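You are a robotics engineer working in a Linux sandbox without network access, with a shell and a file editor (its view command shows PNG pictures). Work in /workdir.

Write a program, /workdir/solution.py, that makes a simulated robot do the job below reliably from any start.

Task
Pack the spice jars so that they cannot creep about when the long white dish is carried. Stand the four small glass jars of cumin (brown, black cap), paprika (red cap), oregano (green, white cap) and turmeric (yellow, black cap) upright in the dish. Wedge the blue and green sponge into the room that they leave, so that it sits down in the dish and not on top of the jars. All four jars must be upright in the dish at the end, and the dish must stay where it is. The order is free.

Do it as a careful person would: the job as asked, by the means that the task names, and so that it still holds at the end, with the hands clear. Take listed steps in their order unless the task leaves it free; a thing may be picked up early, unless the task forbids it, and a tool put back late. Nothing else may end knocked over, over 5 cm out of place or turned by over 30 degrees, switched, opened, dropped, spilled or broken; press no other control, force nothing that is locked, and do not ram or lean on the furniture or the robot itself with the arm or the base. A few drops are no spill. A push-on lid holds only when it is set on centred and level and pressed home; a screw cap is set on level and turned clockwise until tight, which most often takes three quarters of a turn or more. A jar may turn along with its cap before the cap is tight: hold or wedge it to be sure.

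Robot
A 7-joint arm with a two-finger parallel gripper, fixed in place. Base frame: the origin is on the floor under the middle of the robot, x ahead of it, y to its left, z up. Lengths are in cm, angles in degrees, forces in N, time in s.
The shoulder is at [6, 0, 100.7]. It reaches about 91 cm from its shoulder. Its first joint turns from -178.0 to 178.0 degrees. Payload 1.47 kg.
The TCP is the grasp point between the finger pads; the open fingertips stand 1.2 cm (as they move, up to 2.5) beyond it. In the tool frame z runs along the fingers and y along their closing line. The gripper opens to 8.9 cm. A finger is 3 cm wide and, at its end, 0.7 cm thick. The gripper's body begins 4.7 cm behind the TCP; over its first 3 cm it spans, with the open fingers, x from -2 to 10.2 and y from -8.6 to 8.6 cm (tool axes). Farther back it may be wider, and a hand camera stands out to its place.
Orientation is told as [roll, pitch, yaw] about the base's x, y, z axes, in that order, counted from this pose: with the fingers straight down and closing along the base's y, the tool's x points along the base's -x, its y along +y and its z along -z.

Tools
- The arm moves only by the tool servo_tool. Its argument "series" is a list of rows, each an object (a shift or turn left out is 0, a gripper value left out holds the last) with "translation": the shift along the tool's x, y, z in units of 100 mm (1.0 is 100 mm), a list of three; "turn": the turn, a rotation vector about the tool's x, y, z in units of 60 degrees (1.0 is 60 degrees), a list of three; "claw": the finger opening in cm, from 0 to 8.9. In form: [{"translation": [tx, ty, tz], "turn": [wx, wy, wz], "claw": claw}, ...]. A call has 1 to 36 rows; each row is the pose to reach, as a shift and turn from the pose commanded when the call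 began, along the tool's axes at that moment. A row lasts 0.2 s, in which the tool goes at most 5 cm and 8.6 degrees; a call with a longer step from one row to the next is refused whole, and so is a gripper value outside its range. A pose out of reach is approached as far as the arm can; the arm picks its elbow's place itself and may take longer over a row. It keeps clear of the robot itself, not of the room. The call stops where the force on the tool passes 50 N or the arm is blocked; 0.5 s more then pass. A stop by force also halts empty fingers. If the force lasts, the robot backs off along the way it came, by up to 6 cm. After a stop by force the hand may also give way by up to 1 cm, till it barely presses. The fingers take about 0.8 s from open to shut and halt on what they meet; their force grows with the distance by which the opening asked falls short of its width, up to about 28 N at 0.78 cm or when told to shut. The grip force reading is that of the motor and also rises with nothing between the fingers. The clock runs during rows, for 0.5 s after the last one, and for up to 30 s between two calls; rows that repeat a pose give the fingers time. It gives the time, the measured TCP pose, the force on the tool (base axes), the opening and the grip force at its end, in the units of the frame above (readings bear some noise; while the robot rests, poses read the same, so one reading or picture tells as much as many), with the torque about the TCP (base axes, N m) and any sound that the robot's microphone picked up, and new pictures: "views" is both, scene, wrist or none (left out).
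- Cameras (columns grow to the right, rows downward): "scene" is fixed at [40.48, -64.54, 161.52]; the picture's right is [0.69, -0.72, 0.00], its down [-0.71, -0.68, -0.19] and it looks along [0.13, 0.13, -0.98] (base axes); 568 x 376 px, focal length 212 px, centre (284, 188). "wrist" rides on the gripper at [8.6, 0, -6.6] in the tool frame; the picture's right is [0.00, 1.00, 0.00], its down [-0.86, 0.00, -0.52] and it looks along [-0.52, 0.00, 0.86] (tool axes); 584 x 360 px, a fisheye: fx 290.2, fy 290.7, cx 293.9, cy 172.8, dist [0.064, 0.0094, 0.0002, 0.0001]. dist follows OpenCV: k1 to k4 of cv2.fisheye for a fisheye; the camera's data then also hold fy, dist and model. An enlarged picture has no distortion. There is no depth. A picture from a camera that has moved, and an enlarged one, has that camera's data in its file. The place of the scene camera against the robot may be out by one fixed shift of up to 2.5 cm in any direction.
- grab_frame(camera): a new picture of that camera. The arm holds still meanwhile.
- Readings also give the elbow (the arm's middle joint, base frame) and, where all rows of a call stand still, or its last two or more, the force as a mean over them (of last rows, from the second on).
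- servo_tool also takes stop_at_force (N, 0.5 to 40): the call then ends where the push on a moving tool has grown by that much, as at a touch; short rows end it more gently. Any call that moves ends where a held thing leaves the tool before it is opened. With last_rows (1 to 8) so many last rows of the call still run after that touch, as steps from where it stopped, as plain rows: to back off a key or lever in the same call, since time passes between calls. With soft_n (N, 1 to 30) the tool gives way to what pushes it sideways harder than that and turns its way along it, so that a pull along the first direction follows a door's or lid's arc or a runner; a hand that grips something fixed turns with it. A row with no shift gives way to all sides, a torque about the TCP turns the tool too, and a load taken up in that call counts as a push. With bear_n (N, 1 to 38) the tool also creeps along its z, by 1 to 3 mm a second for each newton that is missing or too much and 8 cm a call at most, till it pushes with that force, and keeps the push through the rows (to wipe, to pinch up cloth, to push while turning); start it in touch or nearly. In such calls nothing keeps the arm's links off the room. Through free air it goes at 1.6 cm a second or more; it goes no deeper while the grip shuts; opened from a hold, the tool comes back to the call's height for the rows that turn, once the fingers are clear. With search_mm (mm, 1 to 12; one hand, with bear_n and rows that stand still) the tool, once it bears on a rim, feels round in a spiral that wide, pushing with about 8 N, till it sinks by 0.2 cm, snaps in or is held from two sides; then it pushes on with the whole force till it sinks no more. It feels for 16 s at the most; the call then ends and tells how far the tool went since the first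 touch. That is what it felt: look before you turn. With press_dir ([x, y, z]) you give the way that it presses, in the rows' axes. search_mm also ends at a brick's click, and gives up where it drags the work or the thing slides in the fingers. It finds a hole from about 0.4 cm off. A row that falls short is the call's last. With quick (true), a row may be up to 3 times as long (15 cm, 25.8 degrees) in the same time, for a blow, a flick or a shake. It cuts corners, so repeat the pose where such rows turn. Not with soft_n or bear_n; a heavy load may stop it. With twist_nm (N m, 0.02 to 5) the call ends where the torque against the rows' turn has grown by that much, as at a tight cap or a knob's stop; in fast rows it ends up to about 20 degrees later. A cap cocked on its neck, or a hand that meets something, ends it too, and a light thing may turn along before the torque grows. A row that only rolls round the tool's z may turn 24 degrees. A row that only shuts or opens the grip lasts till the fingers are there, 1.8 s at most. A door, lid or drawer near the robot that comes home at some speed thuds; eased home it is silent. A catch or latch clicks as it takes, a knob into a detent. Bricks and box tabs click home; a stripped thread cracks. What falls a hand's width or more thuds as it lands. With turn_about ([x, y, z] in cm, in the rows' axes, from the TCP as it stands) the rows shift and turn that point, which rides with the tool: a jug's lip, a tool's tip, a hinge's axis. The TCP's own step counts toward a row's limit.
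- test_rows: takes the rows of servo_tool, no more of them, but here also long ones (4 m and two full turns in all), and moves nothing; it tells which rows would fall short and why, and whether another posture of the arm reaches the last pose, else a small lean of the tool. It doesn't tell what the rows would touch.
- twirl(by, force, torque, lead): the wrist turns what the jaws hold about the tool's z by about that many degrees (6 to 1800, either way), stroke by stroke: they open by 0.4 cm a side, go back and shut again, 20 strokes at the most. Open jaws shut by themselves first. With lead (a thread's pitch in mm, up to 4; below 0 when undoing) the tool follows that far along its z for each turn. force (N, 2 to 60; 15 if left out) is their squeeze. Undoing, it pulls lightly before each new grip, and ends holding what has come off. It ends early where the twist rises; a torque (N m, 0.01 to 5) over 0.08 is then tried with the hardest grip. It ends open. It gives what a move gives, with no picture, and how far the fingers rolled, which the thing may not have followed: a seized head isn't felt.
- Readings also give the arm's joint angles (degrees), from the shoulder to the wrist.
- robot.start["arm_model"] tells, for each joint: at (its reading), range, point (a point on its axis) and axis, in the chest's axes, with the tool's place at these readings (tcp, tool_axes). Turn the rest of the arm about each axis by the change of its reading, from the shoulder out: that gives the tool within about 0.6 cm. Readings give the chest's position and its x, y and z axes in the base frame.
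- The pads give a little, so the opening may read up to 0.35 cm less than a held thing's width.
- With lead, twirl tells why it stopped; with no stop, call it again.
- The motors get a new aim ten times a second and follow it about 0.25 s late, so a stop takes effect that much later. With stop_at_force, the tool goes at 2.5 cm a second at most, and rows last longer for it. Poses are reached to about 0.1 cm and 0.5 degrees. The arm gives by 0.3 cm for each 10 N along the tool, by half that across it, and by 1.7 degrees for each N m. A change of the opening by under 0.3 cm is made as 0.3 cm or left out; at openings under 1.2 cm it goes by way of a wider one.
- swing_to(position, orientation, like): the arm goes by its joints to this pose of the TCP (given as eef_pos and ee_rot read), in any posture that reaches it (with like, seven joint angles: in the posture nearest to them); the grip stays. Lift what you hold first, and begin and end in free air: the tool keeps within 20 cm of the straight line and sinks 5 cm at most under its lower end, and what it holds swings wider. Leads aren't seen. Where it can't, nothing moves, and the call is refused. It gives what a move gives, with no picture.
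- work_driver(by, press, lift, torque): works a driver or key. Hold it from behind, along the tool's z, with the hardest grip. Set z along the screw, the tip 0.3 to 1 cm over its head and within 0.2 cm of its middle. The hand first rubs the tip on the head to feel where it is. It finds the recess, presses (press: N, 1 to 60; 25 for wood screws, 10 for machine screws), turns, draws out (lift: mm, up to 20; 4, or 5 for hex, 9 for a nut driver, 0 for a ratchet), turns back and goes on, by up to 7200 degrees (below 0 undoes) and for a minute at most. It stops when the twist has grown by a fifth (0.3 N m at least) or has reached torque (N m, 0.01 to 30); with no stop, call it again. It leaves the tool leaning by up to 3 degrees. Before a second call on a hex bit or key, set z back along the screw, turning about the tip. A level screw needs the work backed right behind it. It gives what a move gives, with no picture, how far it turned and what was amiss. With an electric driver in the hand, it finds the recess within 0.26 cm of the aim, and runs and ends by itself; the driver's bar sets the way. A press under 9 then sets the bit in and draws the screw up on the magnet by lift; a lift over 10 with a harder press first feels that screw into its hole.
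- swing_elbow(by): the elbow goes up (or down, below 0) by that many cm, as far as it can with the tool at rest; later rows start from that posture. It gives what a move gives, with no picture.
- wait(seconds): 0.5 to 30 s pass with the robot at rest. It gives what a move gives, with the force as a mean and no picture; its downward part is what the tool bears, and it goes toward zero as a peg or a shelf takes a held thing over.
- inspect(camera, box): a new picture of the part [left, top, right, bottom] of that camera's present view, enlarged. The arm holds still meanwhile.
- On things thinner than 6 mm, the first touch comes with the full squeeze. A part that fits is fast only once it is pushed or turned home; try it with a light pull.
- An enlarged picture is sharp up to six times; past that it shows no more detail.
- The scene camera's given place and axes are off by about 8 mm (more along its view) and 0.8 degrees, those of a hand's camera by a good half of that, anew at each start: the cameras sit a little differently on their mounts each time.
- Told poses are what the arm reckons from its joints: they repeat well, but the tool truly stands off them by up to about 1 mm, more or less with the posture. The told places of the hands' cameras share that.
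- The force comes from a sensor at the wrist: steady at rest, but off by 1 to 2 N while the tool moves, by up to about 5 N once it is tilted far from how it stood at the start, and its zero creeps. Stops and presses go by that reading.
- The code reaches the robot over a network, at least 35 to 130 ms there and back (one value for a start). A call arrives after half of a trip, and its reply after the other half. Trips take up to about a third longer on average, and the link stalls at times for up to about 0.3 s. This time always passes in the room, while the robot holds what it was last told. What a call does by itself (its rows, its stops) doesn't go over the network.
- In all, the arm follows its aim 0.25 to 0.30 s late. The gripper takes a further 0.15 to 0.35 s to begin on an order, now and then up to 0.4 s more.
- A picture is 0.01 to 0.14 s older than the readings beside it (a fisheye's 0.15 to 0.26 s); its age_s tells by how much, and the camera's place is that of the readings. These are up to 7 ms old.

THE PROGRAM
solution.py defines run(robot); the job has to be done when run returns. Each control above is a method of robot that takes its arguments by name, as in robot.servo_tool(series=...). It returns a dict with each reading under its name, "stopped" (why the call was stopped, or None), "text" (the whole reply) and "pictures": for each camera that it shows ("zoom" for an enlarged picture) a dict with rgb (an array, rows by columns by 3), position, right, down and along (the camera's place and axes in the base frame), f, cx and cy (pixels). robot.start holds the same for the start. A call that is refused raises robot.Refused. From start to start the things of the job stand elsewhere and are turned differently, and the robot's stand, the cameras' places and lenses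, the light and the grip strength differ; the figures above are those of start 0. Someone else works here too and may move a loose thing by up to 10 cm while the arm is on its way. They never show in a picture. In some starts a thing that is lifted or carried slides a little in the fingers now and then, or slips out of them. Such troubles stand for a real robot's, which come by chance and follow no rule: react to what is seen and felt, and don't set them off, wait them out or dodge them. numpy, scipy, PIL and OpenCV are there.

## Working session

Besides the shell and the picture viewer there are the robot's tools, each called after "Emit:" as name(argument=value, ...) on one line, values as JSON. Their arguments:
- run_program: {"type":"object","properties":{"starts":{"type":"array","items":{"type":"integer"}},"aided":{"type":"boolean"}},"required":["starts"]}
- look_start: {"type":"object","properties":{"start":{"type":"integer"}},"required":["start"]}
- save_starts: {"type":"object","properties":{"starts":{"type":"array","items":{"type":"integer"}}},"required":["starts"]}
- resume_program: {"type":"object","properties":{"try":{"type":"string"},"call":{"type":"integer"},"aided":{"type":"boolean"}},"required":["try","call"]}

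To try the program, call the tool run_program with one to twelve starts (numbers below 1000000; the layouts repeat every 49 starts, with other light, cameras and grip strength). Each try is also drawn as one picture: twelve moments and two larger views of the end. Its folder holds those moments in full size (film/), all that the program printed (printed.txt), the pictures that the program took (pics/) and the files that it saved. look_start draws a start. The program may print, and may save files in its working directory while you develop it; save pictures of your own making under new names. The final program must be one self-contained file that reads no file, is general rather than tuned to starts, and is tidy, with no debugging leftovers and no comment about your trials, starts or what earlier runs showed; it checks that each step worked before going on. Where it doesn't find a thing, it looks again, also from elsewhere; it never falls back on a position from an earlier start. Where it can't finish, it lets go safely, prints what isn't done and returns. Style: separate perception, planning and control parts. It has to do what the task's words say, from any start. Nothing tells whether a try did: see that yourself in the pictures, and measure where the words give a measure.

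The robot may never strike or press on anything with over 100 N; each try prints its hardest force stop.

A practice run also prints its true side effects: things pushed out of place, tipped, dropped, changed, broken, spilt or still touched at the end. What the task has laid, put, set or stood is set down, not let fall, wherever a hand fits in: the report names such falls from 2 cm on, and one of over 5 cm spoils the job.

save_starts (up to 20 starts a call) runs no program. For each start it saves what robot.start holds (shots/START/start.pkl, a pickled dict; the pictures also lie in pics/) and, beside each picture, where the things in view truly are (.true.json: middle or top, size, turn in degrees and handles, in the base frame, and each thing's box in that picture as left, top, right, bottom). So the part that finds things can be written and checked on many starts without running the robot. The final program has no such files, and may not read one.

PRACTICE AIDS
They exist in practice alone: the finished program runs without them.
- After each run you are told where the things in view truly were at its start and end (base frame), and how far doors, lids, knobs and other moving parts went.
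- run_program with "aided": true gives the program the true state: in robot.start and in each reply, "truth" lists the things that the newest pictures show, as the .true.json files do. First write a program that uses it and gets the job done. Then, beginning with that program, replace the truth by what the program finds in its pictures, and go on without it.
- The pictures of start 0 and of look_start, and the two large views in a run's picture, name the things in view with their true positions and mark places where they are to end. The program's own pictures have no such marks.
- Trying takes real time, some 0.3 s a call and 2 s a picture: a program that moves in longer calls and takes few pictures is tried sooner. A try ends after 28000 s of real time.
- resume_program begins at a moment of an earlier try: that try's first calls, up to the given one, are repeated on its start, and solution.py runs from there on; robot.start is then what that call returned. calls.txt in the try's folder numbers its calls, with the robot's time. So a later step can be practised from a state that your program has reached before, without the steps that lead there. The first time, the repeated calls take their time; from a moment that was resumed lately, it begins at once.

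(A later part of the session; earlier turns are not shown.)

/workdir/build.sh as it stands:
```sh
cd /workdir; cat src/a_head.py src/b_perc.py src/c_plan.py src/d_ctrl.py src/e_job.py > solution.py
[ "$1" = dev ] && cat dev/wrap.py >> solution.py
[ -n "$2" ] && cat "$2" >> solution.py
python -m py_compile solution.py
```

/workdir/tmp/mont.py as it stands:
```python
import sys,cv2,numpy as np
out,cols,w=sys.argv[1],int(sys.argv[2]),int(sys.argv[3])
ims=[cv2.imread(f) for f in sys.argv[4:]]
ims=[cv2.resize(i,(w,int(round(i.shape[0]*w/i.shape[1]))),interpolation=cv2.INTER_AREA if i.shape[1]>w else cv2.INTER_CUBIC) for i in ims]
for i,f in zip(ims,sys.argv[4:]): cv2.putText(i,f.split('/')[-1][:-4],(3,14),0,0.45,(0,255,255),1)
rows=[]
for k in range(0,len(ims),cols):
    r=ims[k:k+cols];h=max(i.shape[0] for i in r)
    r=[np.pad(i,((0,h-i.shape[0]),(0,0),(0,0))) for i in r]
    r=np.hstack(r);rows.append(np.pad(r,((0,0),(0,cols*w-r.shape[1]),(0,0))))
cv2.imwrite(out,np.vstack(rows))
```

View /workdir/runs/020_start48/film.png

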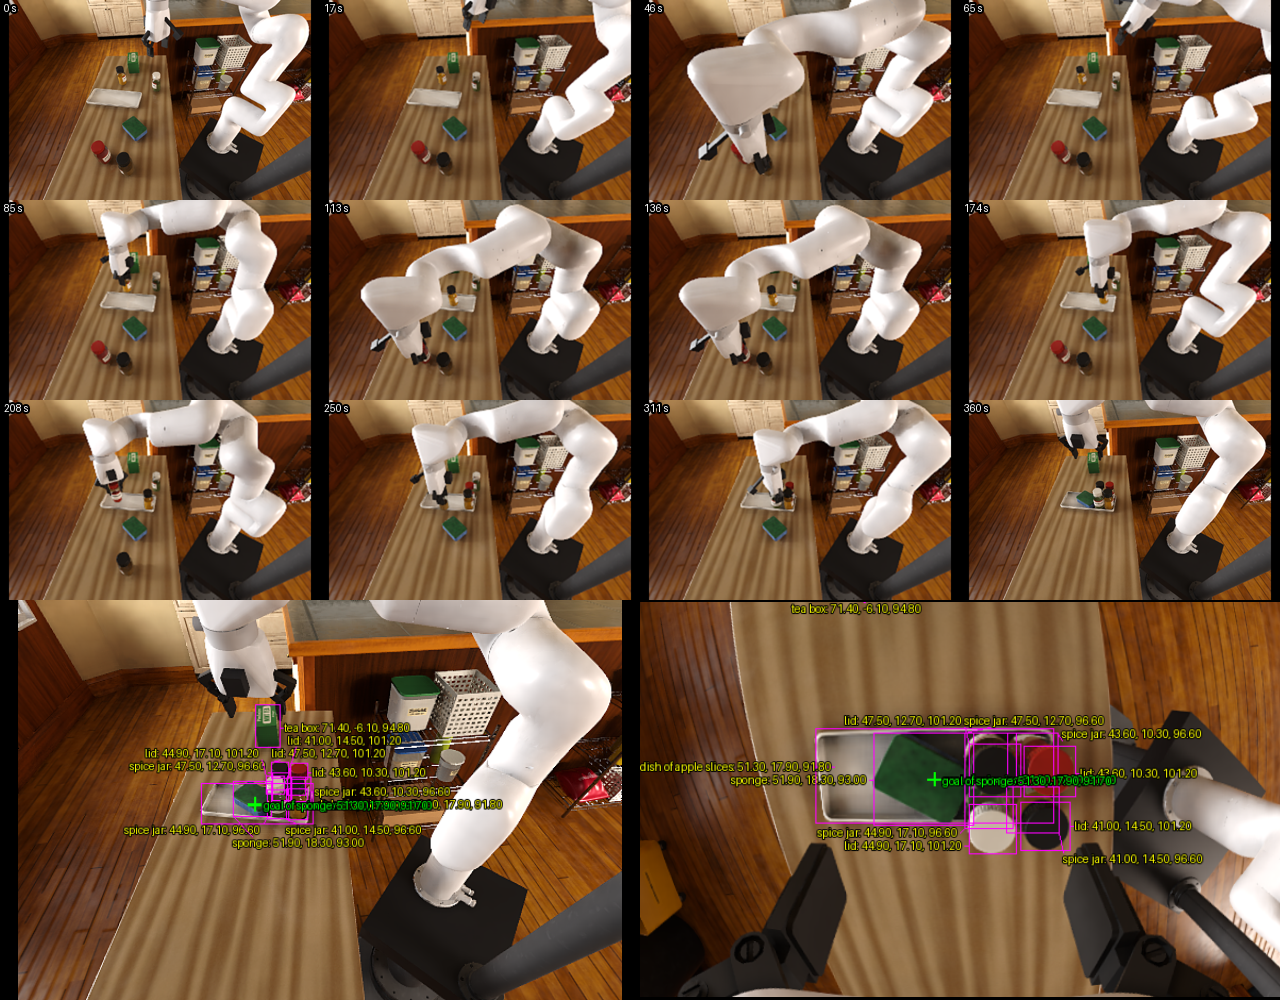

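```bash
cd /workdir && ls runs/020_start48 runs/020_start48/film; ls runs/020_start48/pics | head -80; head -c 5000 runs/020_start48/calls.txt
```

```text
runs/020_start48:
calls.txt
film
film.png
pics
printed.txt
solution.py

runs/020_start48/film:
00_0s.png
01_17s.png
02_46s.png
03_65s.png
04_85s.png
05_113s.png
06_136s.png
07_174s.png
08_208s.png
09_250s.png
10_311s.png
11_360s.png
000_scene.json
000_scene.png
000_wrist.json
000_wrist.png
006_wrist.json
006_wrist.png
008_wrist.json
008_wrist.png
009_wrist.json
009_wrist.png
013_wrist.json
013_wrist.png
014_wrist.json
014_wrist.png
016_wrist.json
016_wrist.png
018_wrist.json
018_wrist.png
019_wrist.json
019_wrist.png
021_wrist.json
021_wrist.png
022_wrist.json
022_wrist.png
024_wrist.json
024_wrist.png
025_wrist.json
025_wrist.png
030_wrist.json
030_wrist.png
031_wrist.json
031_wrist.png
032_wrist.json
032_wrist.png
034_wrist.json
034_wrist.png
049_wrist.json
049_wrist.png
059_wrist.json
059_wrist.png
060_wrist.json
060_wrist.png
078_wrist.json
078_wrist.png
087_wrist.json
087_wrist.png
088_wrist.json
088_wrist.png
090_wrist.json
090_wrist.png
091_wrist.json
091_wrist.png
093_wrist.json
093_wrist.png
094_wrist.json
094_wrist.png
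103_wrist.json
103_wrist.png
112_wrist.json
112_wrist.png
113_wrist.json
113_wrist.png
131_wrist.json
131_wrist.png
142_wrist.json
142_wrist.png
143_wrist.json
143_wrist.png
161_wrist.json
161_wrist.png
170_wrist.json
170_wrist.png
171_wrist.json
171_wrist.png
196_wrist.json
196_wrist.png
205_wrist.json
205_wrist.png
206_wrist.json
206_wrist.png
1 1.9 s servo_tool
2 6.5 s swing_to
3 7.5 s servo_tool
4 9.7 s swing_to
5 11.6 s servo_tool
6 13.6 s servo_tool
7 15.7 s servo_tool
8 17.3 s servo_tool
9 19.6 s swing_to
10 21.7 s servo_tool
11 23.8 s servo_tool
12 31.0 s servo_tool
13 34.3 s servo_tool
14 39.4 s servo_tool
15 42.2 s servo_tool
16 46.1 s servo_tool
17 48.3 s servo_tool
18 52.4 s servo_tool
19 57.2 s servo_tool
20 58.8 s swing_to
21 60.2 s servo_tool
22 62.9 s servo_tool
23 65.2 s servo_tool
24 73.9 s servo_tool
25 78.4 s servo_tool
26 80.3 s servo_tool
27 81.7 s servo_tool
28 83.0 s servo_tool
29 83.8 s servo_tool
30 84.6 s servo_tool
31 85.5 s servo_tool
32 86.3 s servo_tool
33 87.2 s servo_tool
34 88.0 s servo_tool
35 88.8 s servo_tool
36 89.9 s servo_tool
37 93.7 s servo_tool
38 94.5 s servo_tool
39 96.3 s servo_tool
40 97.6 s servo_tool
41 98.8 s servo_tool
42 100.0 s servo_tool
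43 101.3 s servo_tool
44 103.1 s servo_tool
45 106.0 s servo_tool
46 110.6 s servo_tool
47 113.0 s servo_tool
48 114.4 s servo_tool
49 116.3 s servo_tool
50 118.1 s servo_tool
51 118.9 s servo_tool
52 119.8 s servo_tool
53 120.6 s servo_tool
54 121.5 s servo_tool
55 122.3 s servo_tool
56 123.2 s servo_tool
57 124.0 s servo_tool
58 125.0 s servo_tool
59 126.1 s servo_tool
60 127.1 s servo_tool
61 128.0 s servo_tool
62 131.8 s servo_tool
63 136.0 s servo_tool
64 137.2 s servo_tool
65 138.4 s servo_tool
66 139.7 s servo_tool
67 141.5 s servo_tool
68 144.0 s servo_tool
69 147.3 s servo_tool
70 152.7 s servo_tool
71 156.9 s servo_tool
72 165.0 s servo_tool
73 169.3 s servo_tool
74 171.2 s servo_tool
75 172.5 s servo_tool
76 173.5 s servo_tool
77 174.4 s servo_tool
78 175.2 s servo_tool
79 176.2 s servo_tool
80 180.0 s servo_tool
81 180.8 s servo_tool
82 182.7 s servo_tool
83 183.9 s servo_tool
84 185.6 s servo_tool
85 186.8 s servo_tool
86 188.0 s servo_tool
87 189.9 s servo_tool
88 193.1 s servo_tool
89 197.7 s servo_tool
90 199.6 s servo_tool
91 201.0 s servo_tool
92 202.6 s servo_tool
93 204.3 s servo_tool
94 205.1 s servo_tool
95 205.9 s servo_tool
96 206.8 s servo_tool
97 207.6 s servo_tool
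98 208.5 s servo_tool
99 209.4 s servo_tool
100 210.5 s servo_tool
101 211.6 s servo_tool
102 212.6 s servo_tool
103 213.4 s servo_tool
104 214.5 s servo_tool
105 218.2 s servo_tool
106 219.0 s servo_tool
107 223.1 s servo_tool
108 224.4 s servo_tool
109 225.6 s servo_tool
110 226.8 s servo_tool
111 228.1 s servo_tool
112 230.3 s servo_tool
113 232.4 s swing_to
114 233.9 s servo_tool
115 236.9 s servo_tool
116 241.3 s servo_tool
117 243.2 s servo_tool
118 244.6 s servo_tool
119 246.3 s servo_tool
120 248.1 s servo_tool
121 249.3 s servo_tool
122 250.2 s servo_tool
123 251.0 s servo_tool
124 251.9 s servo_tool
125 252.7 s servo_tool
126 253.5 s servo_tool
127 254.4 s servo_tool
128 255.2 s servo_tool
129 256.1 s servo_tool
130 256.9 s servo_tool
131 257.9 s servo_tool
132 261.7 s servo_tool
133 262.5 s servo_tool
134 264.3 s servo_tool
135 265.5 s servo_tool
136 267.2 s servo_tool
137 268.4 s servo_tool
138 269.6 s servo_tool
139 271.5 s servo_tool
140 275.2 s servo_tool
141 279.7 s servo_tool
142 282.1 s servo_tool
143 283.5 s servo_tool
144 284.6 s servo_tool
145 285.6 s servo_tool
146 286.6 s servo_tool
147 287.7 s servo_tool
148 288.7 s servo_tool
149 289.6 s servo_tool
150 290.4 s servo_tool
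151 291.4 s servo_tool
152 292.3 s servo_tool
153 293.1 s servo_tool
154 293.9 s servo_tool
155 294.8 s servo_tool
156 295.6 s servo_tool
157 296.5 s servo_tool
158 297.3 s servo_tool
159 298.1 s servo_tool
160 299.1 s servo_tool
161 300.3 s servo_tool
162 301.2 s servo_tool
163 302.2 s servo_tool
164 306.1 s servo_tool
165 306.9 s servo_tool
166 309.9 s servo_tool
167 311.2 s servo_tool
168 312.4 s servo_tool
169 313.7 s servo_tool
170 314.9 s servo_tool
171 317.5 s servo_tool
172 319.9 s servo_tool
173 325.9 s servo_tool
174 328.1 s servo_tool
175 329.5 s servo_tool
176 331.3 s servo_tool
177 332.9 s servo_tool
178 333.9 s servo_tool
179 337.4 s servo_tool
180 338.3 s servo_tool
181 343.3 s servo_tool
182 344.9 s servo_tool
183 346.6 s servo_tool
184 348.3 s servo_tool
185 349.8 s servo_tool
186 351.8 s servo_tool
187 355.1 s servo_tool
188 360.5 s servo_tool
```

```bash
cd /workdir && P=runs/020_start48/pics; python tmp/mont.py tmp/m.png 3 520 $P/031_wrist.png $P/032_wrist.png $P/034_wrist.png $P/049_wrist.png $P/059_wrist.png $P/060_wrist.png $P/078_wrist.png $P/087_wrist.png $P/088_wrist.png; cat tmp/show.py; cat dev/lib.py; cat tmp/moved.py
```

```text
# show.py run:idx ... draws true outlines with scores
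exec(open('dev/lib.py').read())
def mount_of(n):
    l=[l for l in open(f'runs/{n}/dev.log') if l.startswith('CAL')][0]
    m=np.array([float(a) for a in l.replace('[',' ').replace(']',' ').split()[1:7]]);m[3:]=np.radians(m[3:]);return m
ims=[]
for a in sys.argv[1:]:
    n,i=a.split(':');r=pickle.load(open(f'runs/{n}/record.pkl','rb'));m=mount_of(n)
    g=white_gains([View(x,m,np.ones(3)) for x in r[:5]]);x=r[int(i)];v=View(x,m,g,x['load'])
    T=truth_things(x);im=np.clip(x['pictures']['wrist']['rgb']*g*1.3,0,255).astype(np.uint8)
    for t in T:
        sc,gs,_=match(v,t,[o for o in T if o is not t],1.2)
        if sc is None: continue
        c,u=edge_contrasts(v,t,gs.xy[None],gs.yaw,max(1.5*v.pixel_size(t),.15))
        P=v.project(outline(v,t,gs.xy,gs.yaw)[0])
        for p,cc,uu in zip(P,c[0],u[0]): cv2.circle(im,tuple(p.astype(int)),1,(255*(1-float(cc)),255*float(cc),0) if uu>.5 else (0,0,255),-1)
        cv2.putText(im,f'{sc:.2f}',tuple(P.mean(0).astype(int)),0,.45,(255,255,0))
    ims.append(im)
if len(ims)%2: ims.append(0*im)
cv2.imwrite('tmp/m.png',np.vstack([np.hstack(ims[k:k+2]) for k in range(0,len(ims),2)])[...,::-1])
import sys,os,json,pickle,time,glob
def log(*a): print(*a)
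exec(''.join(open(f'/workdir/src/{n}.py').read() for n in('a_head','b_perc','c_plan','d_ctrl')))
np.set_printoptions(precision=2,suppress=True,linewidth=170)
def records(pat='runs/0*'):
    for d in sorted(glob.glob(pat+'/record.pkl')):
        r=pickle.load(open(d,'rb'))
        if r: yield d.split('/')[1],r
def sponge_yaw(t):
    c=np.array(t['corners'])[:,:2];e=[c[1]-c[0]+c[2]-c[3],c[2]-c[1]+c[3]-c[0]]
    return float(bearing(max(e,key=norm)))
def truth_things(x):
    out=[]
    for t in x['truth']:
        if 'centre' not in t: continue
        xy=np.array(t['centre'][:2],float);n=t['name']
        if n=='spice jar': out.append(Jar(xy,round((t['centre'][2]-5.2)/.2)*.2))
        if n=='dish of apple slices': out.append(Slab(xy,91.,t['yaw'],'dish'))
        if n=='tea box': out.append(Slab(xy,91.,t['yaw'],'carton'))
        if n=='sponge': out.append(Slab(xy,t['top_z']-3.2,sponge_yaw(t),'sponge'))
    return out
def first_truth(r):
    T=[]
    for x in r:
        if x['held']!='NoneType': break
        for t in truth_things(x):
            if all(norm(t.xy-o.xy)>.5 for o in T): T.append(t)
    return T
exec(open('dev/lib.py').read())
for name,r in records(sys.argv[1]):
    T0=None;out=[]
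    P=[]
    for i,x in enumerate(r):
        if not x['truth']: continue
        T=truth_things(x);d=[t for t in T if t.kind=='dish']
        for t in T:
            if abs(t.base-91)>.25 and t.kind!='dish': continue
            if t.kind=='sponge' and norm(t.xy-np.array(x['eef_pos'][:2]))<4: continue
            if all(norm(t.xy-o.xy)>1.3 or o.kind!=t.kind for o in P):
                P.append(t)
                if sum(o.kind==t.kind for o in P)>(4 if t.kind=='jar' else 1): out.append((i,t.kind,t.xy.tolist()))
    if out: print(name,out)
```

View /workdir/tmp/m.png

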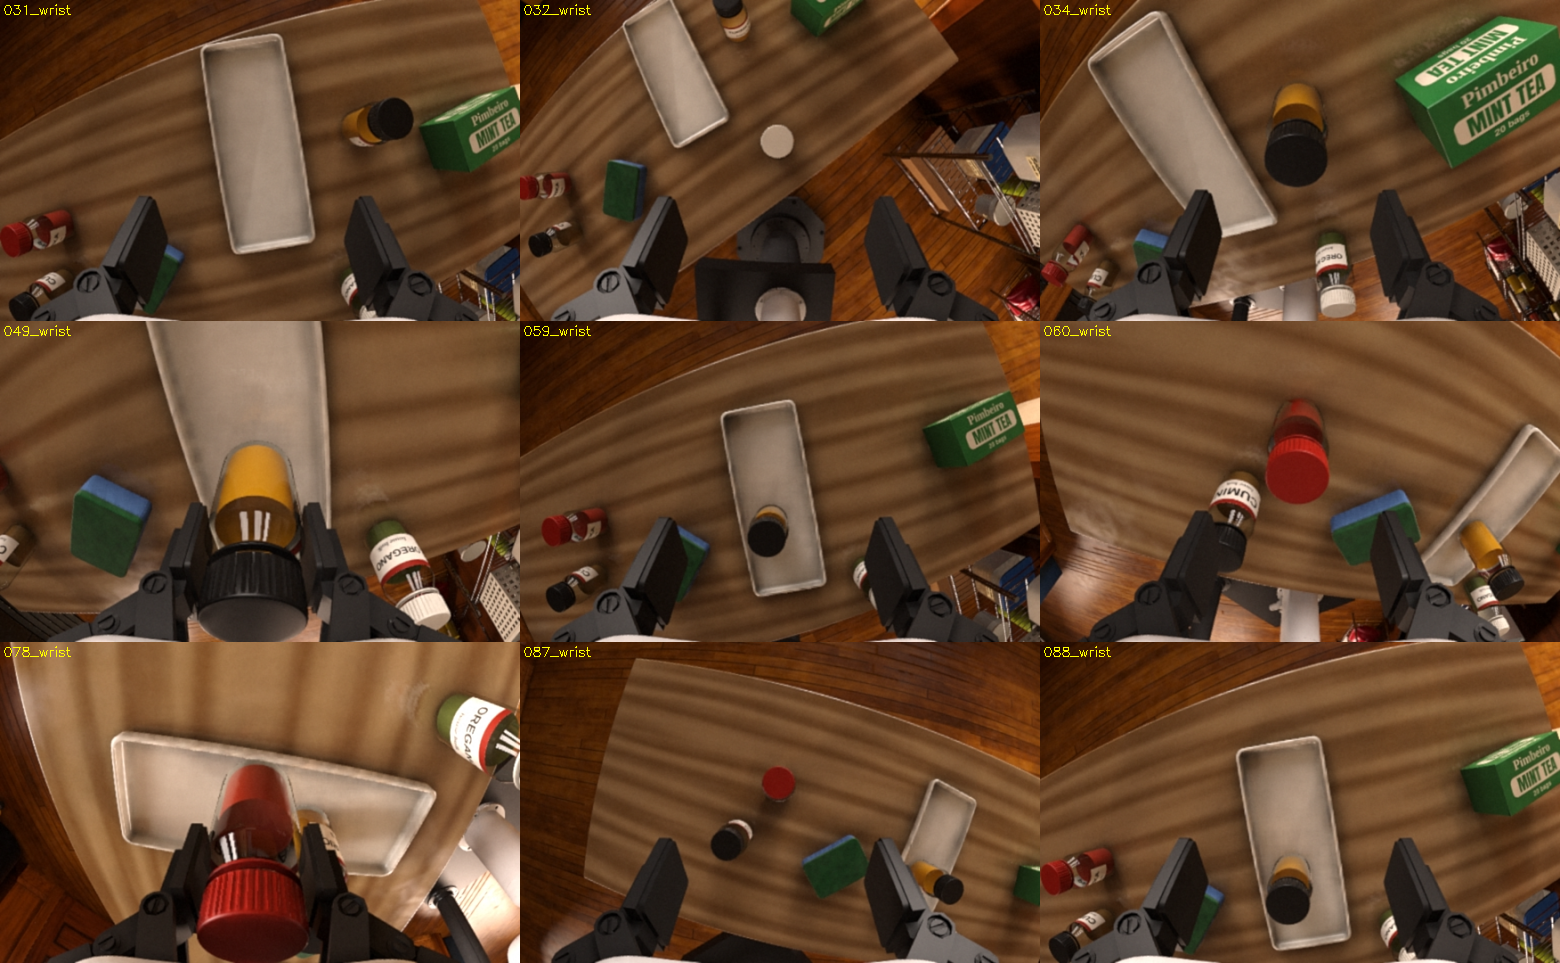

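```bash
cd /workdir && sh build.sh dev && grep -h -A1 -E '^see' runs/019_start*/dev.log | grep -B1 INHAND | grep '^see' | sed 's/.*| unch//' | awk '{print}' | head -70
```

```text
 []   0.0s
 []  j:0.93 0.0s
 []  j:0.89 j:1.00 0.0s
 []  j:0.83 j:1.00 0.0s
 []   0.0s
 []  d:1.00 0.0s
 []  d:1.00 0.0s
 []  d:1.00 0.0s
 []  j:0.95 d:1.00 0.0s
 []   0.0s
 []  s:1.00 d:1.00 0.1s
 []  d:1.00 0.0s
 []  s:1.00 0.0s
 []  d:1.00 0.0s
 []   0.0s
 []  d:1.00 0.0s
 []  d:1.00 0.0s
 []   0.0s
 []  j:0.94 d:1.00 0.0s
 []   0.0s
 []  d:1.00 0.0s
 []  j:0.99 d:1.00 0.0s
 []  j:1.00 j:1.00 s:1.00 0.0s
 []  j:1.00 d:1.00 0.0s
 []   0.0s
 []   0.0s
 []  d:1.00 0.0s
 []   0.0s
 []  d:1.00 0.0s
 []  d:1.00 0.0s
 []  d:1.00 0.0s
 []  j:0.89 d:1.00 0.0s
 []   0.0s
 []  d:1.00 0.0s
 []   0.0s
 []  d:1.00 0.0s
 []  j:1.00 d:1.00 0.0s
 []   0.0s
 []  d:1.00 0.0s
 []   0.0s
 []   0.0s
 []  d:1.00 0.0s
 []   0.0s
 []  d:1.00 0.0s
 []   0.0s
 []   0.0s
 []  j:0.94 0.0s
 []  j:1.00 j:0.85 0.0s
 []  j:1.00 j:0.90 j:1.00 0.0s
 []   0.0s
 []   0.0s
 []  d:1.00 0.0s
 []  d:1.00 0.0s
 []  d:1.00 0.0s
 []  d:1.00 0.0s
 []  d:1.00 0.0s
 []  j:1.00 j:1.00 d:1.00 0.0s
 []   0.0s
 []  d:1.00 0.0s
 []   0.0s
```

Emit:
run_program(starts=[48,41,40], aided=true)

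```text
start 48: the program ran to its end; ended at 273 s after 139 calls; force stops 0; side effects: none; picture: runs/021_start48/film.png
truly, at the start (base frame, cm): spice jar middle [37.5, 43.7, 96.2], turned -45.0 degrees; slice dish top [58.8, 20.7, 91.4], turned -150.0 degrees; spice jar middle [65.2, 9.5, 96.2], turned -45.0 degrees; spice jar middle [28.0, 41.3, 96.2], turned 129.0 degrees; spice jar middle [46.2, 1.9, 96.2], turned 142.0 degrees; sponge middle [37.5, 28.0, 92.6]; dish of apple slices middle [58.8, 20.7, 91.8], turned -150.0 degrees; lid middle [46.2, 1.9, 100.8], turned 142.0 degrees; lid middle [65.2, 9.5, 100.8], turned -45.0 degrees; tea box middle [71.4, -6.1, 94.8], turned -45.0 degrees; lid middle [37.5, 43.7, 100.8], turned -45.0 degrees; lid middle [28.0, 41.3, 100.8], turned 129.0 degrees
truly, at the end (base frame, cm): spice jar middle [51.0, 13.0, 96.6], turned -149.0 degrees; slice dish top [58.8, 20.5, 91.4], turned -149.0 degrees; spice jar middle [48.5, 17.1, 96.6], turned -31.0 degrees; spice jar middle [55.0, 15.3, 96.6], turned 89.0 degrees; spice jar middle [52.3, 19.7, 96.6], turned -141.0 degrees; sponge middle [59.3, 20.8, 93.0]; dish of apple slices middle [58.8, 20.5, 91.8], turned -149.0 degrees; lid middle [55.0, 15.3, 101.2], turned 89.0 degrees; lid middle [52.3, 19.7, 101.2], turned -141.0 degrees; lid middle [51.0, 13.0, 101.2], turned -149.0 degrees; lid middle [48.5, 17.1, 101.2], turned -31.0 degrees; tea box middle [71.4, -6.1, 94.8], turned -45.0 degrees
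Done: the four jars stand in the dish and the sponge is wedged in behind them.

start 41: the program ran to its end; ended at 470 s after 183 calls; force stops 0; side effects: spice tipped; picture: runs/021_start41/film.png
truly, at the start (base frame, cm): spice jar middle [68.7, 20.4, 96.2], turned -88.0 degrees; slice dish top [65.4, -15.8, 91.4], turned -26.0 degrees; spice jar middle [59.9, -34.4, 96.2], turned -90.0 degrees; spice jar middle [46.0, 17.1, 96.2], turned 94.0 degrees; spice jar middle [38.1, -25.5, 96.2], turned -176.0 degrees; sponge middle [45.7, 1.6, 92.6]; dish of apple slices middle [65.4, -15.8, 91.8], turned -26.0 degrees; lid middle [46.0, 17.1, 100.8], turned 94.0 degrees; lid middle [38.1, -25.5, 100.8], turned -176.0 degrees
truly, at the end (base frame, cm): spice jar middle [54.9, -13.3, 96.6], turned -122.0 degrees; slice dish top [65.4, -15.7, 91.4], turned -26.0 degrees; spice jar middle [57.2, -8.9, 96.6], turned -4.0 degrees; spice jar middle [61.3, -10.9, 96.6], turned 59.0 degrees; spice jar middle [57.8, -41.2, 93.2], turned -86.0 degrees; sponge middle [67.9, -17.0, 93.0]; dish of apple slices middle [65.4, -15.7, 91.8], turned -26.0 degrees
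Moving the jar: it slipped; trying anew.
Moving the sponge: it did not come down on the ground; trying anew.
Moving the sponge: something is not where it was; trying anew.
Not done: a jar cannot be found. 3 of 4 jars are packed and the sponge is not wedged.

start 40: the program ran to its end; ended at 359 s after 145 calls; force stops 0; side effects: none; picture: runs/021_start40/film.png
truly, at the start (base frame, cm): spice jar middle [55.1, 63.0, 96.2], turned 131.0 degrees; slice dish top [78.8, 31.6, 91.4], turned -136.0 degrees; spice jar middle [80.7, 18.0, 96.2], turned -45.0 degrees; spice jar middle [47.4, 44.8, 96.2], turned 43.0 degrees; spice jar middle [70.3, 11.1, 96.2], turned -42.0 degrees; sponge middle [56.5, 17.9, 92.6]; dish of apple slices middle [78.8, 31.6, 91.8], turned -136.0 degrees; lid middle [70.3, 11.1, 100.8], turned -42.0 degrees; lid middle [47.4, 44.8, 100.8], turned 43.0 degrees
truly, at the end (base frame, cm): spice jar middle [84.6, 40.7, 96.6], turned 129.0 degrees; slice dish top [78.8, 31.6, 91.4], turned -136.0 degrees; spice jar middle [87.9, 37.4, 96.6], turned -28.0 degrees; spice jar middle [81.3, 37.6, 96.6], turned 6.0 degrees; spice jar middle [84.5, 34.4, 96.6], turned -16.0 degrees; sponge middle [78.2, 31.2, 93.0]; dish of apple slices middle [78.8, 31.6, 91.8], turned -136.0 degrees; lid middle [81.3, 37.6, 101.2], turned 6.0 degrees; lid middle [84.5, 34.4, 101.2], turned -16.0 degrees; lid middle [84.6, 40.7, 101.2], turned 129.0 degrees; lid middle [87.9, 37.4, 101.2], turned -28.0 degrees; tea box middle [86.9, 2.4, 94.8], turned -45.0 degrees
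Moving the jar: something is not where it was; trying anew.
Done: the four jars stand in the dish and the sponge is wedged in behind them.
```

```bash
cd /workdir && grep -n -E '^(==|>>>|STATE|drop|FIND|see|   INHAND)' runs/021_start41/dev.log | cut -c1-200 | sed -n 15,110p
```

```text
37:see 12 j0.08 j0.08 j0.09 j0.12 d0.15/0.0 s0.08/0.3 | unch ['j', 'j', 'j', 'c', 'd']  j:1.00 s:1.00 0.0s
39:see 13 j0.08 j0.07 j0.09 j0.12 d0.15/0.3 s0.08/0.3 | unch ['j', 'j', 'c', 'd']  j:0.96 d:1.00 0.0s
41:see 14 j0.08 j0.07 j0.09 j0.12 d0.16/-0.1 s0.08/0.3 c0.14/1.3 | unch ['j', 'j', 'c'] UPSET j:0.27 d:1.00 0.1s
43:see 15 j0.08 j0.07 j0.14 j0.12 d0.16/-0.1 s0.08/0.3 c0.18/0.2 | unch ['j']  j:1.00 c:1.00 d:1.00 0.1s
45:see 16 j0.08 j0.07 j0.14 j0.08 d0.16/-0.1 s0.08/0.3 c0.18/0.2 | unch []  j:1.00 d:1.00 0.0s
46:FIND [('jar', [46.0, 17.2]), ('jar', [68.7, 20.5]), ('jar', [59.9, -34.3]), ('jar', [38.1, -25.4]), ('dish', [65.5, -15.7]), ('sponge', [45.7, 1.7]), ('carton', [53.3, -49.7])]
47:STATE [] dish [ 65.53 -15.7 ] 154.1  False
48:== pack jar [68.7 20.5 98.6 18.1  6. ] -> [ 55.  -13.4  99.  -15.2   6. ] cost 1.3 0.5s
50:see 17 j0.08 j0.07 j0.14 j0.08 d0.16/-0.1 s0.08/0.3 | unch []  j:1.00 0.0s
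52:drop jar [68.77 20.39]
66:see 18 j0.08 j0.14 j0.08 d0.16/-0.1 s0.08/0.3 c0.18/0.2 | unch []   0.0s
67:   INHAND spice jar [-0.34  0.05  2.99] dz -3.01 tilt 0 
76:see 19 j0.08 j0.14 j0.08 j0.19 d0.16/-0.1 s0.08/0.3 c0.10/0.4 | unch ['j'] UPSET j:1.00 j:0.32 c:1.00 d:1.00 0.1s
78:see 20 j0.08 j0.15 j0.08 j0.19 d0.16/-0.1 s0.08/0.3 c0.16/0.2 | unch []  j:1.00 c:1.00 d:1.00 0.1s
79:STATE [[-10.55, -2.39]] dish [ 65.52 -15.7 ] 154.1  False
80:== pack jar [ 59.9 -34.2  98.6 -32.4   6. ] -> [57.2 -8.9 99.  50.2  6. ] cost 1.5 0.7s
82:see 21 j0.08 j0.13 j0.08 j0.19 d0.17/-0.1 s0.08/0.3 c0.06/0.2 | unch []  j:0.97 c:1.00 d:1.00 0.1s
84:drop jar [ 60.01 -34.34]
87:>>> Moving the jar: it slipped; trying anew.
93:see 22 j0.08 j0.08 j0.19 j0.11 d0.16/-0.1 s0.08/0.3 c0.09/0.2 | unch []  j:1.00 c:1.00 d:1.00 0.1s
94:STATE [[-10.55, -2.39]] dish [ 65.52 -15.7 ] 154.1  False
95:== pack jar [ 59.7 -34.6  98.6 -32.8   6. ] -> [57.2 -8.9 99.  50.2  6. ] cost 1.5 0.7s
97:see 23 j0.08 j0.08 j0.19 j0.13 d0.20/-0.1 s0.08/0.3 c0.03/0.3 | unch []  j:0.98 c:0.98 d:1.00 0.1s
99:drop jar [ 59.8  -34.62]
112:see 24 j0.08 j0.08 j0.19 d0.21/0.1 s0.08/0.3 c0.03/0.3 | unch []  d:1.00 0.0s
113:   INHAND spice jar [-0.32 -0.    2.47] dz -2.49 tilt 0 
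122:see 25 j0.08 j0.08 j0.16 j0.07 d0.20/0.1 s0.08/0.3 c0.03/0.4 | unch []  j:1.00 j:0.95 c:1.00 d:1.00 0.1s
123:STATE [[-10.56, -2.41], [-10.44, 2.46]] dish [ 65.55 -15.66] 153.9  False
124:== pack jar [46.  17.2 98.6 23.2  0. ] -> [ 61.4 -10.9  99.  -16.1   0. ] cost 0.0 0.6s
126:see 26 j0.14 j0.08 j0.16 j0.07 d0.20/0.1 s0.05/0.0 | unch []  j:0.98 s:1.00 0.0s
128:drop jar [46.14 17.1 ]
143:see 27 j0.08 j0.16 j0.07 d0.20/0.1 s0.05/0.0 c0.03/0.4 | unch []   0.0s
144:   INHAND spice jar [-0.11  0.06  2.42] dz -2.42 tilt 0 
153:see 28 j0.08 j0.11 j0.08 j0.11 d0.15/0.1 s0.05/0.0 c0.04/0.5 | unch []  j:1.00 j:0.98 j:0.97 c:1.00 d:1.00 0.1s
154:STATE [[-10.54, -2.41], [-10.44, 2.45], [-5.86, 2.48]] dish [ 65.53 -15.62] 153.9  False
155:== pack jar [ 38.1 -25.4  98.6 -38.4   0. ] -> [ 60.8 -16.1  99.  -71.4   0. ] cost 3.3 1.7s
157:see 29 j0.14 j0.11 j0.08 j0.11 d0.15/0.1 s0.05/0.0 c0.04/0.5 | unch []  j:1.00 0.0s
159:drop jar [ 38.23 -25.43]
172:see 30 j0.11 j0.08 j0.11 d0.10/-0.0 s0.05/0.0 c0.04/0.5 | unch []  d:1.00 0.0s
173:   INHAND spice jar [-0.15  0.03  2.56] dz -2.56 tilt 0 
182:see 31 j0.11 j0.10 j0.10 j0.17 d0.13/0.0 s0.05/0.0 c0.06/0.6 | unch []  j:1.00 j:1.00 j:0.93 j:1.00 c:1.00 d:1.00 0.1s
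183:STATE [[-10.56, -2.37], [-10.43, 2.5], [-5.85, 2.5], [-4.1, -2.24]] dish [ 65.51 -15.62] 154.0  False
184:== wedge sponge [ 46.    0.7  94.8 284.5   0. ] -> [ 67.1 -15.8  95.2 367.5   0. ] cost 3.1 0.3s
186:see 32 j0.11 j0.10 j0.10 j0.17 d0.13/0.0 s0.06/0.3 | unch []  s:1.00 0.0s
188:drop sponge [45.75  1.63]
195:see 33 j0.11 j0.10 j0.10 j0.17 d0.13/0.0 c0.06/0.6 | unch []   0.0s
196:   INHAND sponge [-0.93  0.09  2.79] dz -2.79 tilt None 0.9
198:>>> Moving the sponge: it did not come down on the ground; trying anew.
204:see 34 j0.20 j0.08 j0.12 d0.14/0.1 s0.04/-0.3 c0.06/0.5 | unch []  j:1.00 j:0.91 j:0.50 c:0.92 s:1.00 d:1.00 0.1s
205:STATE [[-10.55, -2.39], [-10.4, 2.46], [-5.81, 2.49], [-4.09, -2.26]] dish [ 65.51 -15.61] 153.9 (array([ 2.75, -0.16]), np.float64(0.7), array([-0.24,  1.42])) False
206:== wedge sponge [ 69.7 -17.8  95.3 -25.4   6. ] -> [ 68.1 -15.6  95.3 367.4   6. ] cost 8.7 0.3s
208:see 35 j0.20 j0.08 j0.15 d0.15/0.0 s0.07/-0.0 c0.06/0.5 | unch ['j'] UPSET j:1.00 j:0.09 s:1.00 d:1.00 0.1s
209:>>> Moving the sponge: something is not where it was; trying anew.
212:see 36 j0.18 j0.08 j0.16 d0.15/-0.0 s0.06/-0.0 c0.03/0.6 | unch ['j'] UPSET j:1.00 j:0.96 j:0.94 j:0.32 c:1.00 s:1.00 d:0.98 0.1s
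214:see 37 j0.19 j0.21 j0.11 d0.18/0.1 s0.09/-0.2 | unch ['j'] UPSET j:0.99 j:1.00 j:0.95 j:0.36 s:1.00 d:1.00 0.1s
216:see 38 j0.20 j0.12 j0.09 d0.17/-0.0 s0.09/-0.1 c0.03/0.6 | unch ['j'] UPSET j:0.98 j:1.00 j:0.90 j:0.31 s:1.00 d:1.00 0.1s
217:drop jar [ 60.85 -15.84]
218:FIND [('jar', [55.1, -13.2]), ('jar', [57.3, -8.8]), ('jar', [61.4, -10.8]), ('dish', [65.6, -15.7]), ('sponge', [68.0, -17.0]), ('carton', [53.2, -50.1])]
220:see 39 j0.22 j0.11 j0.07 d0.19/0.0 s0.11/-0.1 | unch []  j:1.00 j:1.00 j:0.96 c:0.96 s:1.00 d:0.98 0.1s
221:FIND [('jar', [55.1, -13.2]), ('jar', [57.3, -8.8]), ('jar', [61.3, -11.0]), ('jar', [32.9, -54.6]), ('dish', [65.6, -15.6]), ('sponge', [68.0, -17.0]), ('carton', [53.2, -50.3])]
225:see 40 j0.22 j0.11 j0.07 d0.19/0.0 s0.11/-0.1 c0.19/0.7 | unch ['j'] UPSET j:0.05 c:0.99 0.0s
227:see 41 j0.22 j0.11 j0.07 d0.19/0.0 s0.11/-0.1 c0.19/0.7 | unch ['j'] UPSET j:0.05 0.0s
229:see 42 j0.22 j0.11 j0.07 d0.19/0.0 s0.11/-0.1 c0.19/0.7 | unch ['j'] UPSET j:0.05 0.0s
230:drop jar [ 32.92 -54.58]
231:FIND [('jar', [55.1, -13.2]), ('jar', [57.3, -8.8]), ('jar', [61.3, -11.0]), ('dish', [65.6, -15.6]), ('sponge', [68.0, -17.0]), ('carton', [53.4, -50.0])]
233:see 43 j0.22 j0.11 j0.07 d0.19/0.0 s0.11/-0.1 c0.23/1.0 | unch []  c:0.99 0.0s
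234:FIND [('jar', [55.1, -13.2]), ('jar', [57.3, -8.8]), ('jar', [61.3, -11.0]), ('jar', [66.2, -26.6]), ('dish', [65.6, -15.6]), ('sponge', [68.0, -17.0]), ('carton', [53.4, -50.0])]
236:see 44 j0.20 j0.11 j0.07 d0.17/0.0 s0.09/-0.2 c0.11/1.0 | unch ['j'] UPSET j:0.98 j:0.05 c:1.00 s:1.00 d:1.00 0.1s
238:see 45 j0.22 j0.12 j0.31 d0.20/-0.0 s0.13/-0.2 c0.11/1.0 | unch ['j'] UPSET j:1.00 j:0.98 j:0.96 j:0.05 s:1.00 d:1.00 0.1s
240:see 46 j0.23 j0.10 j0.13 d0.17/0.0 s0.11/-0.1 c0.11/1.0 | unch ['j'] UPSET j:0.90 j:1.00 j:0.93 j:0.15 s:1.00 d:1.00 0.1s
241:drop jar [ 66.25 -26.58]
242:FIND [('jar', [55.1, -13.2]), ('jar', [57.3, -8.9]), ('jar', [61.3, -11.0]), ('dish', [65.6, -15.6]), ('sponge', [68.0, -17.0]), ('carton', [53.2, -50.0])]
244:see 47 j0.25 j0.10 j0.38 d0.19/0.0 s0.12/0.1 c0.14/0.8 | unch []  j:0.98 j:0.80 c:1.00 s:1.00 d:1.00 0.1s
245:FIND [('jar', [55.1, -13.2]), ('jar', [57.3, -8.9]), ('jar', [61.4, -11.3]), ('dish', [65.6, -15.6]), ('sponge', [68.0, -17.0]), ('carton', [53.2, -50.0])]
247:see 48 j0.21 j0.14 j0.22 d0.20/0.0 s0.13/0.1 | unch []  j:1.00 j:0.74 j:0.80 s:1.00 d:0.98 0.1s
248:FIND [('jar', [55.1, -13.2]), ('jar', [57.3, -8.9]), ('jar', [61.1, -11.0]), ('dish', [65.6, -15.6]), ('sponge', [68.0, -17.0]), ('carton', [53.2, -50.0])]
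250:see 49 j0.20 j0.11 j0.13 d0.20/0.0 s0.12/0.1 | unch []  j:0.87 j:1.00 j:1.00 s:1.00 d:1.00 0.1s
251:FIND [('jar', [55.1, -13.2]), ('jar', [57.3, -8.9]), ('jar', [61.2, -11.0]), ('dish', [65.6, -15.6]), ('sponge', [68.0, -17.0]), ('carton', [53.2, -50.0])]
253:see 50 j0.20 j0.11 j0.13 d0.20/0.0 s0.12/0.1 c0.14/0.8 | unch []   0.0s
254:FIND [('jar', [55.1, -13.2]), ('jar', [57.3, -8.9]), ('jar', [61.2, -11.0]), ('dish', [65.6, -15.6]), ('sponge', [68.0, -17.0]), ('carton', [53.2, -50.0])]
256:see 51 j0.20 j0.11 j0.13 d0.20/0.0 s0.12/0.1 | unch []   0.0s
257:FIND [('jar', [55.1, -13.2]), ('jar', [57.3, -8.9]), ('jar', [61.2, -11.0]), ('dish', [65.6, -15.6]), ('sponge', [68.0, -17.0]), ('carton', [53.2, -50.0])]
259:see 52 j0.17 j0.09 j0.09 d0.19/0.0 s0.11/0.1 | unch []  j:1.00 j:0.78 j:0.73 s:1.00 d:1.00 0.1s
260:FIND [('jar', [55.0, -13.2]), ('jar', [57.2, -8.8]), ('jar', [61.2, -10.9]), ('dish', [65.6, -15.6]), ('sponge', [68.0, -17.0]), ('carton', [53.2, -50.0])]
262:see 53 j0.05 j0.07 j0.04 d0.17/-0.0 s0.10/0.2 | unch []  j:0.87 j:1.00 j:0.93 s:1.00 d:1.00 0.1s
263:FIND [('jar', [54.9, -13.2]), ('jar', [57.2, -8.8]), ('jar', [61.3, -10.9]), ('dish', [65.6, -15.6]), ('sponge', [68.0, -17.0]), ('carton', [53.2, -50.0])]
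265:see 54 j0.05 j0.07 j0.04 d0.17/-0.0 s0.10/0.2 | unch []  c:1.00 0.0s
266:FIND [('jar', [54.9, -13.2]), ('jar', [57.2, -8.8]), ('jar', [61.3, -10.9]), ('dish', [65.6, -15.6]), ('sponge', [68.0, -17.0]), ('carton', [53.3, -50.0])]
268:see 55 j0.06 j0.07 j0.04 d0.17/-0.0 s0.10/0.2 | unch []  j:0.97 j:1.00 j:0.97 c:1.00 0.1s
269:FIND [('jar', [54.9, -13.2]), ('jar', [57.2, -8.8]), ('jar', [61.3, -10.9]), ('dish', [65.6, -15.6]), ('sponge', [68.0, -17.0]), ('carton', [53.3, -50.0])]
271:see 56 j0.06 j0.08 j0.04 d0.17/-0.0 s0.10/0.2 | unch []  j:1.00 j:0.87 j:0.82 c:0.98 d:0.96 0.1s
272:FIND [('jar', [54.9, -13.2]), ('jar', [57.2, -8.8]), ('jar', [61.3, -10.9]), ('dish', [65.6, -15.6]), ('sponge', [68.0, -17.0]), ('carton', [53.3, -50.0])]
274:see 57 j0.06 j0.08 j0.04 d0.17/-0.0 s0.10/0.2 | unch []   0.0s
275:FIND [('jar', [54.9, -13.2]), ('jar', [57.2, -8.8]), ('jar', [61.3, -10.9]), ('dish', [65.6, -15.6]), ('sponge', [68.0, -17.0]), ('carton', [53.3, -50.0])]
277:see 58 j0.06 j0.08 j0.04 d0.17/-0.0 s0.10/0.2 | unch []   0.0s
278:FIND [('jar', [54.9, -13.2]), ('jar', [57.2, -8.8]), ('jar', [61.3, -10.9]), ('dish', [65.6, -15.6]), ('sponge', [68.0, -17.0]), ('carton', [53.3, -50.0])]
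```

```bash
cd /workdir && grep -n -B14 -A16 'it slipped' runs/021_start41/dev.log | cut -c1-240; echo; grep -n -B8 -A6 'not where' runs/021_start40/dev.log | cut -c1-200
```

```text
73-  #46 t113 servo n3 p[54.7, -13.25, 102.21] g5.27 gf0.0 F[0.3, 0.1, 0.7] e130 j[7, 0, -22]  
74-  #47 t114 servo n3 p[54.11, -13.11, 107.48] g5.27 gf0.0 F[-0.3, -0.6, 0.0] e130 j[7, -1, -22]  
75-  #48 t116 servo n6 p[57.76, -13.06, 116.55] g8.88 gf0.1 F[0.4, 0.1, 0.1] e130 j[7, -12, -19]  
76-see 19 j0.08 j0.14 j0.08 j0.19 d0.16/-0.1 s0.08/0.3 c0.10/0.4 | unch ['j'] UPSET j:1.00 j:0.32 c:1.00 d:1.00 0.1s
77-  #49 t118 servo n7 p[55.19, -31.29, 121.35] g8.88 gf0.0 F[0.0, 0.1, 0.2] e130 j[-2, -2, -30]  
78-see 20 j0.08 j0.15 j0.08 j0.19 d0.16/-0.1 s0.08/0.3 c0.16/0.2 | unch []  j:1.00 c:1.00 d:1.00 0.1s
79-STATE [[-10.55, -2.39]] dish [ 65.52 -15.7 ] 154.1  False
80-== pack jar [ 59.9 -34.2  98.6 -32.4   6. ] -> [57.2 -8.9 99.  50.2  6. ] cost 1.5 0.7s
81-  #50 t121 servo n6 p[59.11, -33.79, 107.49] g7.6 gf0.1 F[-0.1, -0.1, 0.0] e124 j[-14, 30, -29]  
82-see 21 j0.08 j0.13 j0.08 j0.19 d0.17/-0.1 s0.08/0.3 c0.06/0.2 | unch []  j:0.97 c:1.00 d:1.00 0.1s
83-  #51 t126 servo n19 p[60.0, -34.35, 98.57] g7.6 gf0.1 F[-0.1, -0.3, -0.1] e123 j[-13, 32, -28]  
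84-drop jar [ 60.01 -34.34]
85-  #52 t128 servo n3 p[59.98, -34.38, 98.57] g4.6 gf28.1 F[0.0, 0.0, 0.2] e123 j[-13, 32, -28]  
86-  #53 t130 servo n4 p[60.01, -34.38, 101.93] g3.89 gf7.4 F[0.0, -0.3, 0.4] e123 j[-14, 32, -28] stopped in row 4: the held thing left the tool; the commanded pose is now the measured one 
87:>>> Moving the jar: it slipped; trying anew.
88-  #54 t131 servo n19 p[60.01, -34.4, 101.93] g3.89 gf28.6 F[-0.1, -0.1, 0.4] e123 j[-14, 32, -28] stopped in row 3: the force on the tool changed by as much as was asked; the commanded pose now lies on the ro 
89-  #55 t133 servo n3 p[60.01, -34.4, 101.94] g5.25 gf0.0 F[0.0, 0.0, -0.1] e123 j[-14, 32, -28]  
90-  #56 t134 servo n3 p[59.75, -34.22, 104.45] g5.25 gf0.0 F[-0.2, -0.3, -0.4] e123 j[-14, 31, -28]  
91-  #57 t135 servo n2 p[59.48, -34.04, 107.42] g5.25 gf0.0 F[-0.1, 0.1, -0.6] e123 j[-16, 32, -28]  
92-  #58 t137 servo n6 p[55.2, -31.33, 121.39] g8.84 gf0.0 F[0.2, 0.0, 0.2] e130 j[-3, -2, -29]  
93-see 22 j0.08 j0.08 j0.19 j0.11 d0.16/-0.1 s0.08/0.3 c0.09/0.2 | unch []  j:1.00 c:1.00 d:1.00 0.1s
94-STATE [[-10.55, -2.39]] dish [ 65.52 -15.7 ] 154.1  False
95-== pack jar [ 59.7 -34.6  98.6 -32.8   6. ] -> [57.2 -8.9 99.  50.2  6. ] cost 1.5 0.7s
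96-  #59 t139 servo n6 p[58.87, -34.1, 107.53] g7.56 gf0.0 F[0.2, -0.1, -0.1] e124 j[-15, 30, -29]  
97-see 23 j0.08 j0.08 j0.19 j0.13 d0.20/-0.1 s0.08/0.3 c0.03/0.3 | unch []  j:0.98 c:0.98 d:1.00 0.1s
98-  #60 t144 servo n19 p[59.74, -34.64, 98.59] g7.56 gf0.0 F[0.0, -0.4, 0.2] e123 j[-13, 31, -28]  
99-drop jar [ 59.8  -34.62]
100-  #61 t146 servo n3 p[59.79, -34.6, 98.6] g4.56 gf27.1 F[0.0, -0.1, 0.2] e123 j[-13, 31, -28]  
101-  #62 t147 servo n4 p[59.84, -34.62, 101.82] g4.56 gf27.6 F[-0.3, -0.4, -1.6] e123 j[-14, 31, -28]  
102-  #63 t149 servo n6 p[63.15, -23.29, 101.77] g4.56 gf28.2 F[0.0, -0.2, -1.2] e125 j[-9, 25, -19]  
103-  #64 t150 servo n1 p[63.51, -22.22, 101.83] g4.56 gf28.2 F[-0.3, -0.5, -1.7] e125 j[-9, 25, -18]  

66-FIND [('jar', [70.3, 11.2]), ('jar', [47.3, 45.0]), ('jar', [80.7, 18.1]), ('jar', [55.2, 63.2]), ('dish', [78.8, 31.8]), ('sponge', [56.4, 18.0]), ('carton', [86.9, 2.5])]
67-  #31 t107 servo n13 p[48.98, 55.14, 119.58] g8.89 gf0.0 F[-0.3, 0.0, -0.3] e128 j[51, 13, 2]  
68-see 25 j0.12 j0.19 j0.09 j0.07 d0.18/-0.1 s0.15/0.4 | unch []  j:1.00 0.0s
69-FIND [('jar', [70.3, 11.2]), ('jar', [47.3, 45.0]), ('jar', [80.7, 18.1]), ('jar', [55.0, 63.0]), ('dish', [78.8, 31.8]), ('sponge', [56.4, 18.0]), ('carton', [86.9, 2.5])]
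70-STATE [] dish [78.84 31.78] 44.1  False
71-== pack jar [55.  63.  98.6 32.1 60. ] -> [84.6 40.9 99.  27.5 60. ] cost 10.8 0.3s
72-  #32 t120 servo n6 p[42.01, 54.82, 107.53] g7.6 gf0.0 F[-0.2, -0.1, -0.4] e129 j[72, 8, -14]  
73-see 26 j0.12 j0.19 j0.09 j0.07 d0.18/-0.1 s0.15/0.4 | unch ['j'] UPSET j:0.27 0.0s
74:>>> Moving the jar: something is not where it was; trying anew.
75-  #33 t121 servo n1 p[42.01, 54.83, 107.53] g7.6 gf0.1 F[-0.2, 0.0, -0.4] e129 j[72, 8, -14]  
76-  #34 t123 servo n6 p[48.84, 55.08, 119.61] g8.89 gf0.1 F[-0.6, 0.2, -0.2] e128 j[56, 13, -5]  
77-see 27 j0.12 j0.19 j0.09 j0.03 d0.18/-0.1 s0.15/0.4 | unch []  j:1.00 0.0s
78-STATE [] dish [78.84 31.78] 44.1  False
79-== pack jar [55.1 63.  98.6 32.1 60. ] -> [84.6 40.9 99.  27.5 60. ] cost 10.8 0.3s
80-  #35 t136 servo n6 p[42.02, 54.76, 107.52] g7.6 gf0.2 F[-0.2, -0.1, -0.2] e129 j[79, 8, -22]  
```

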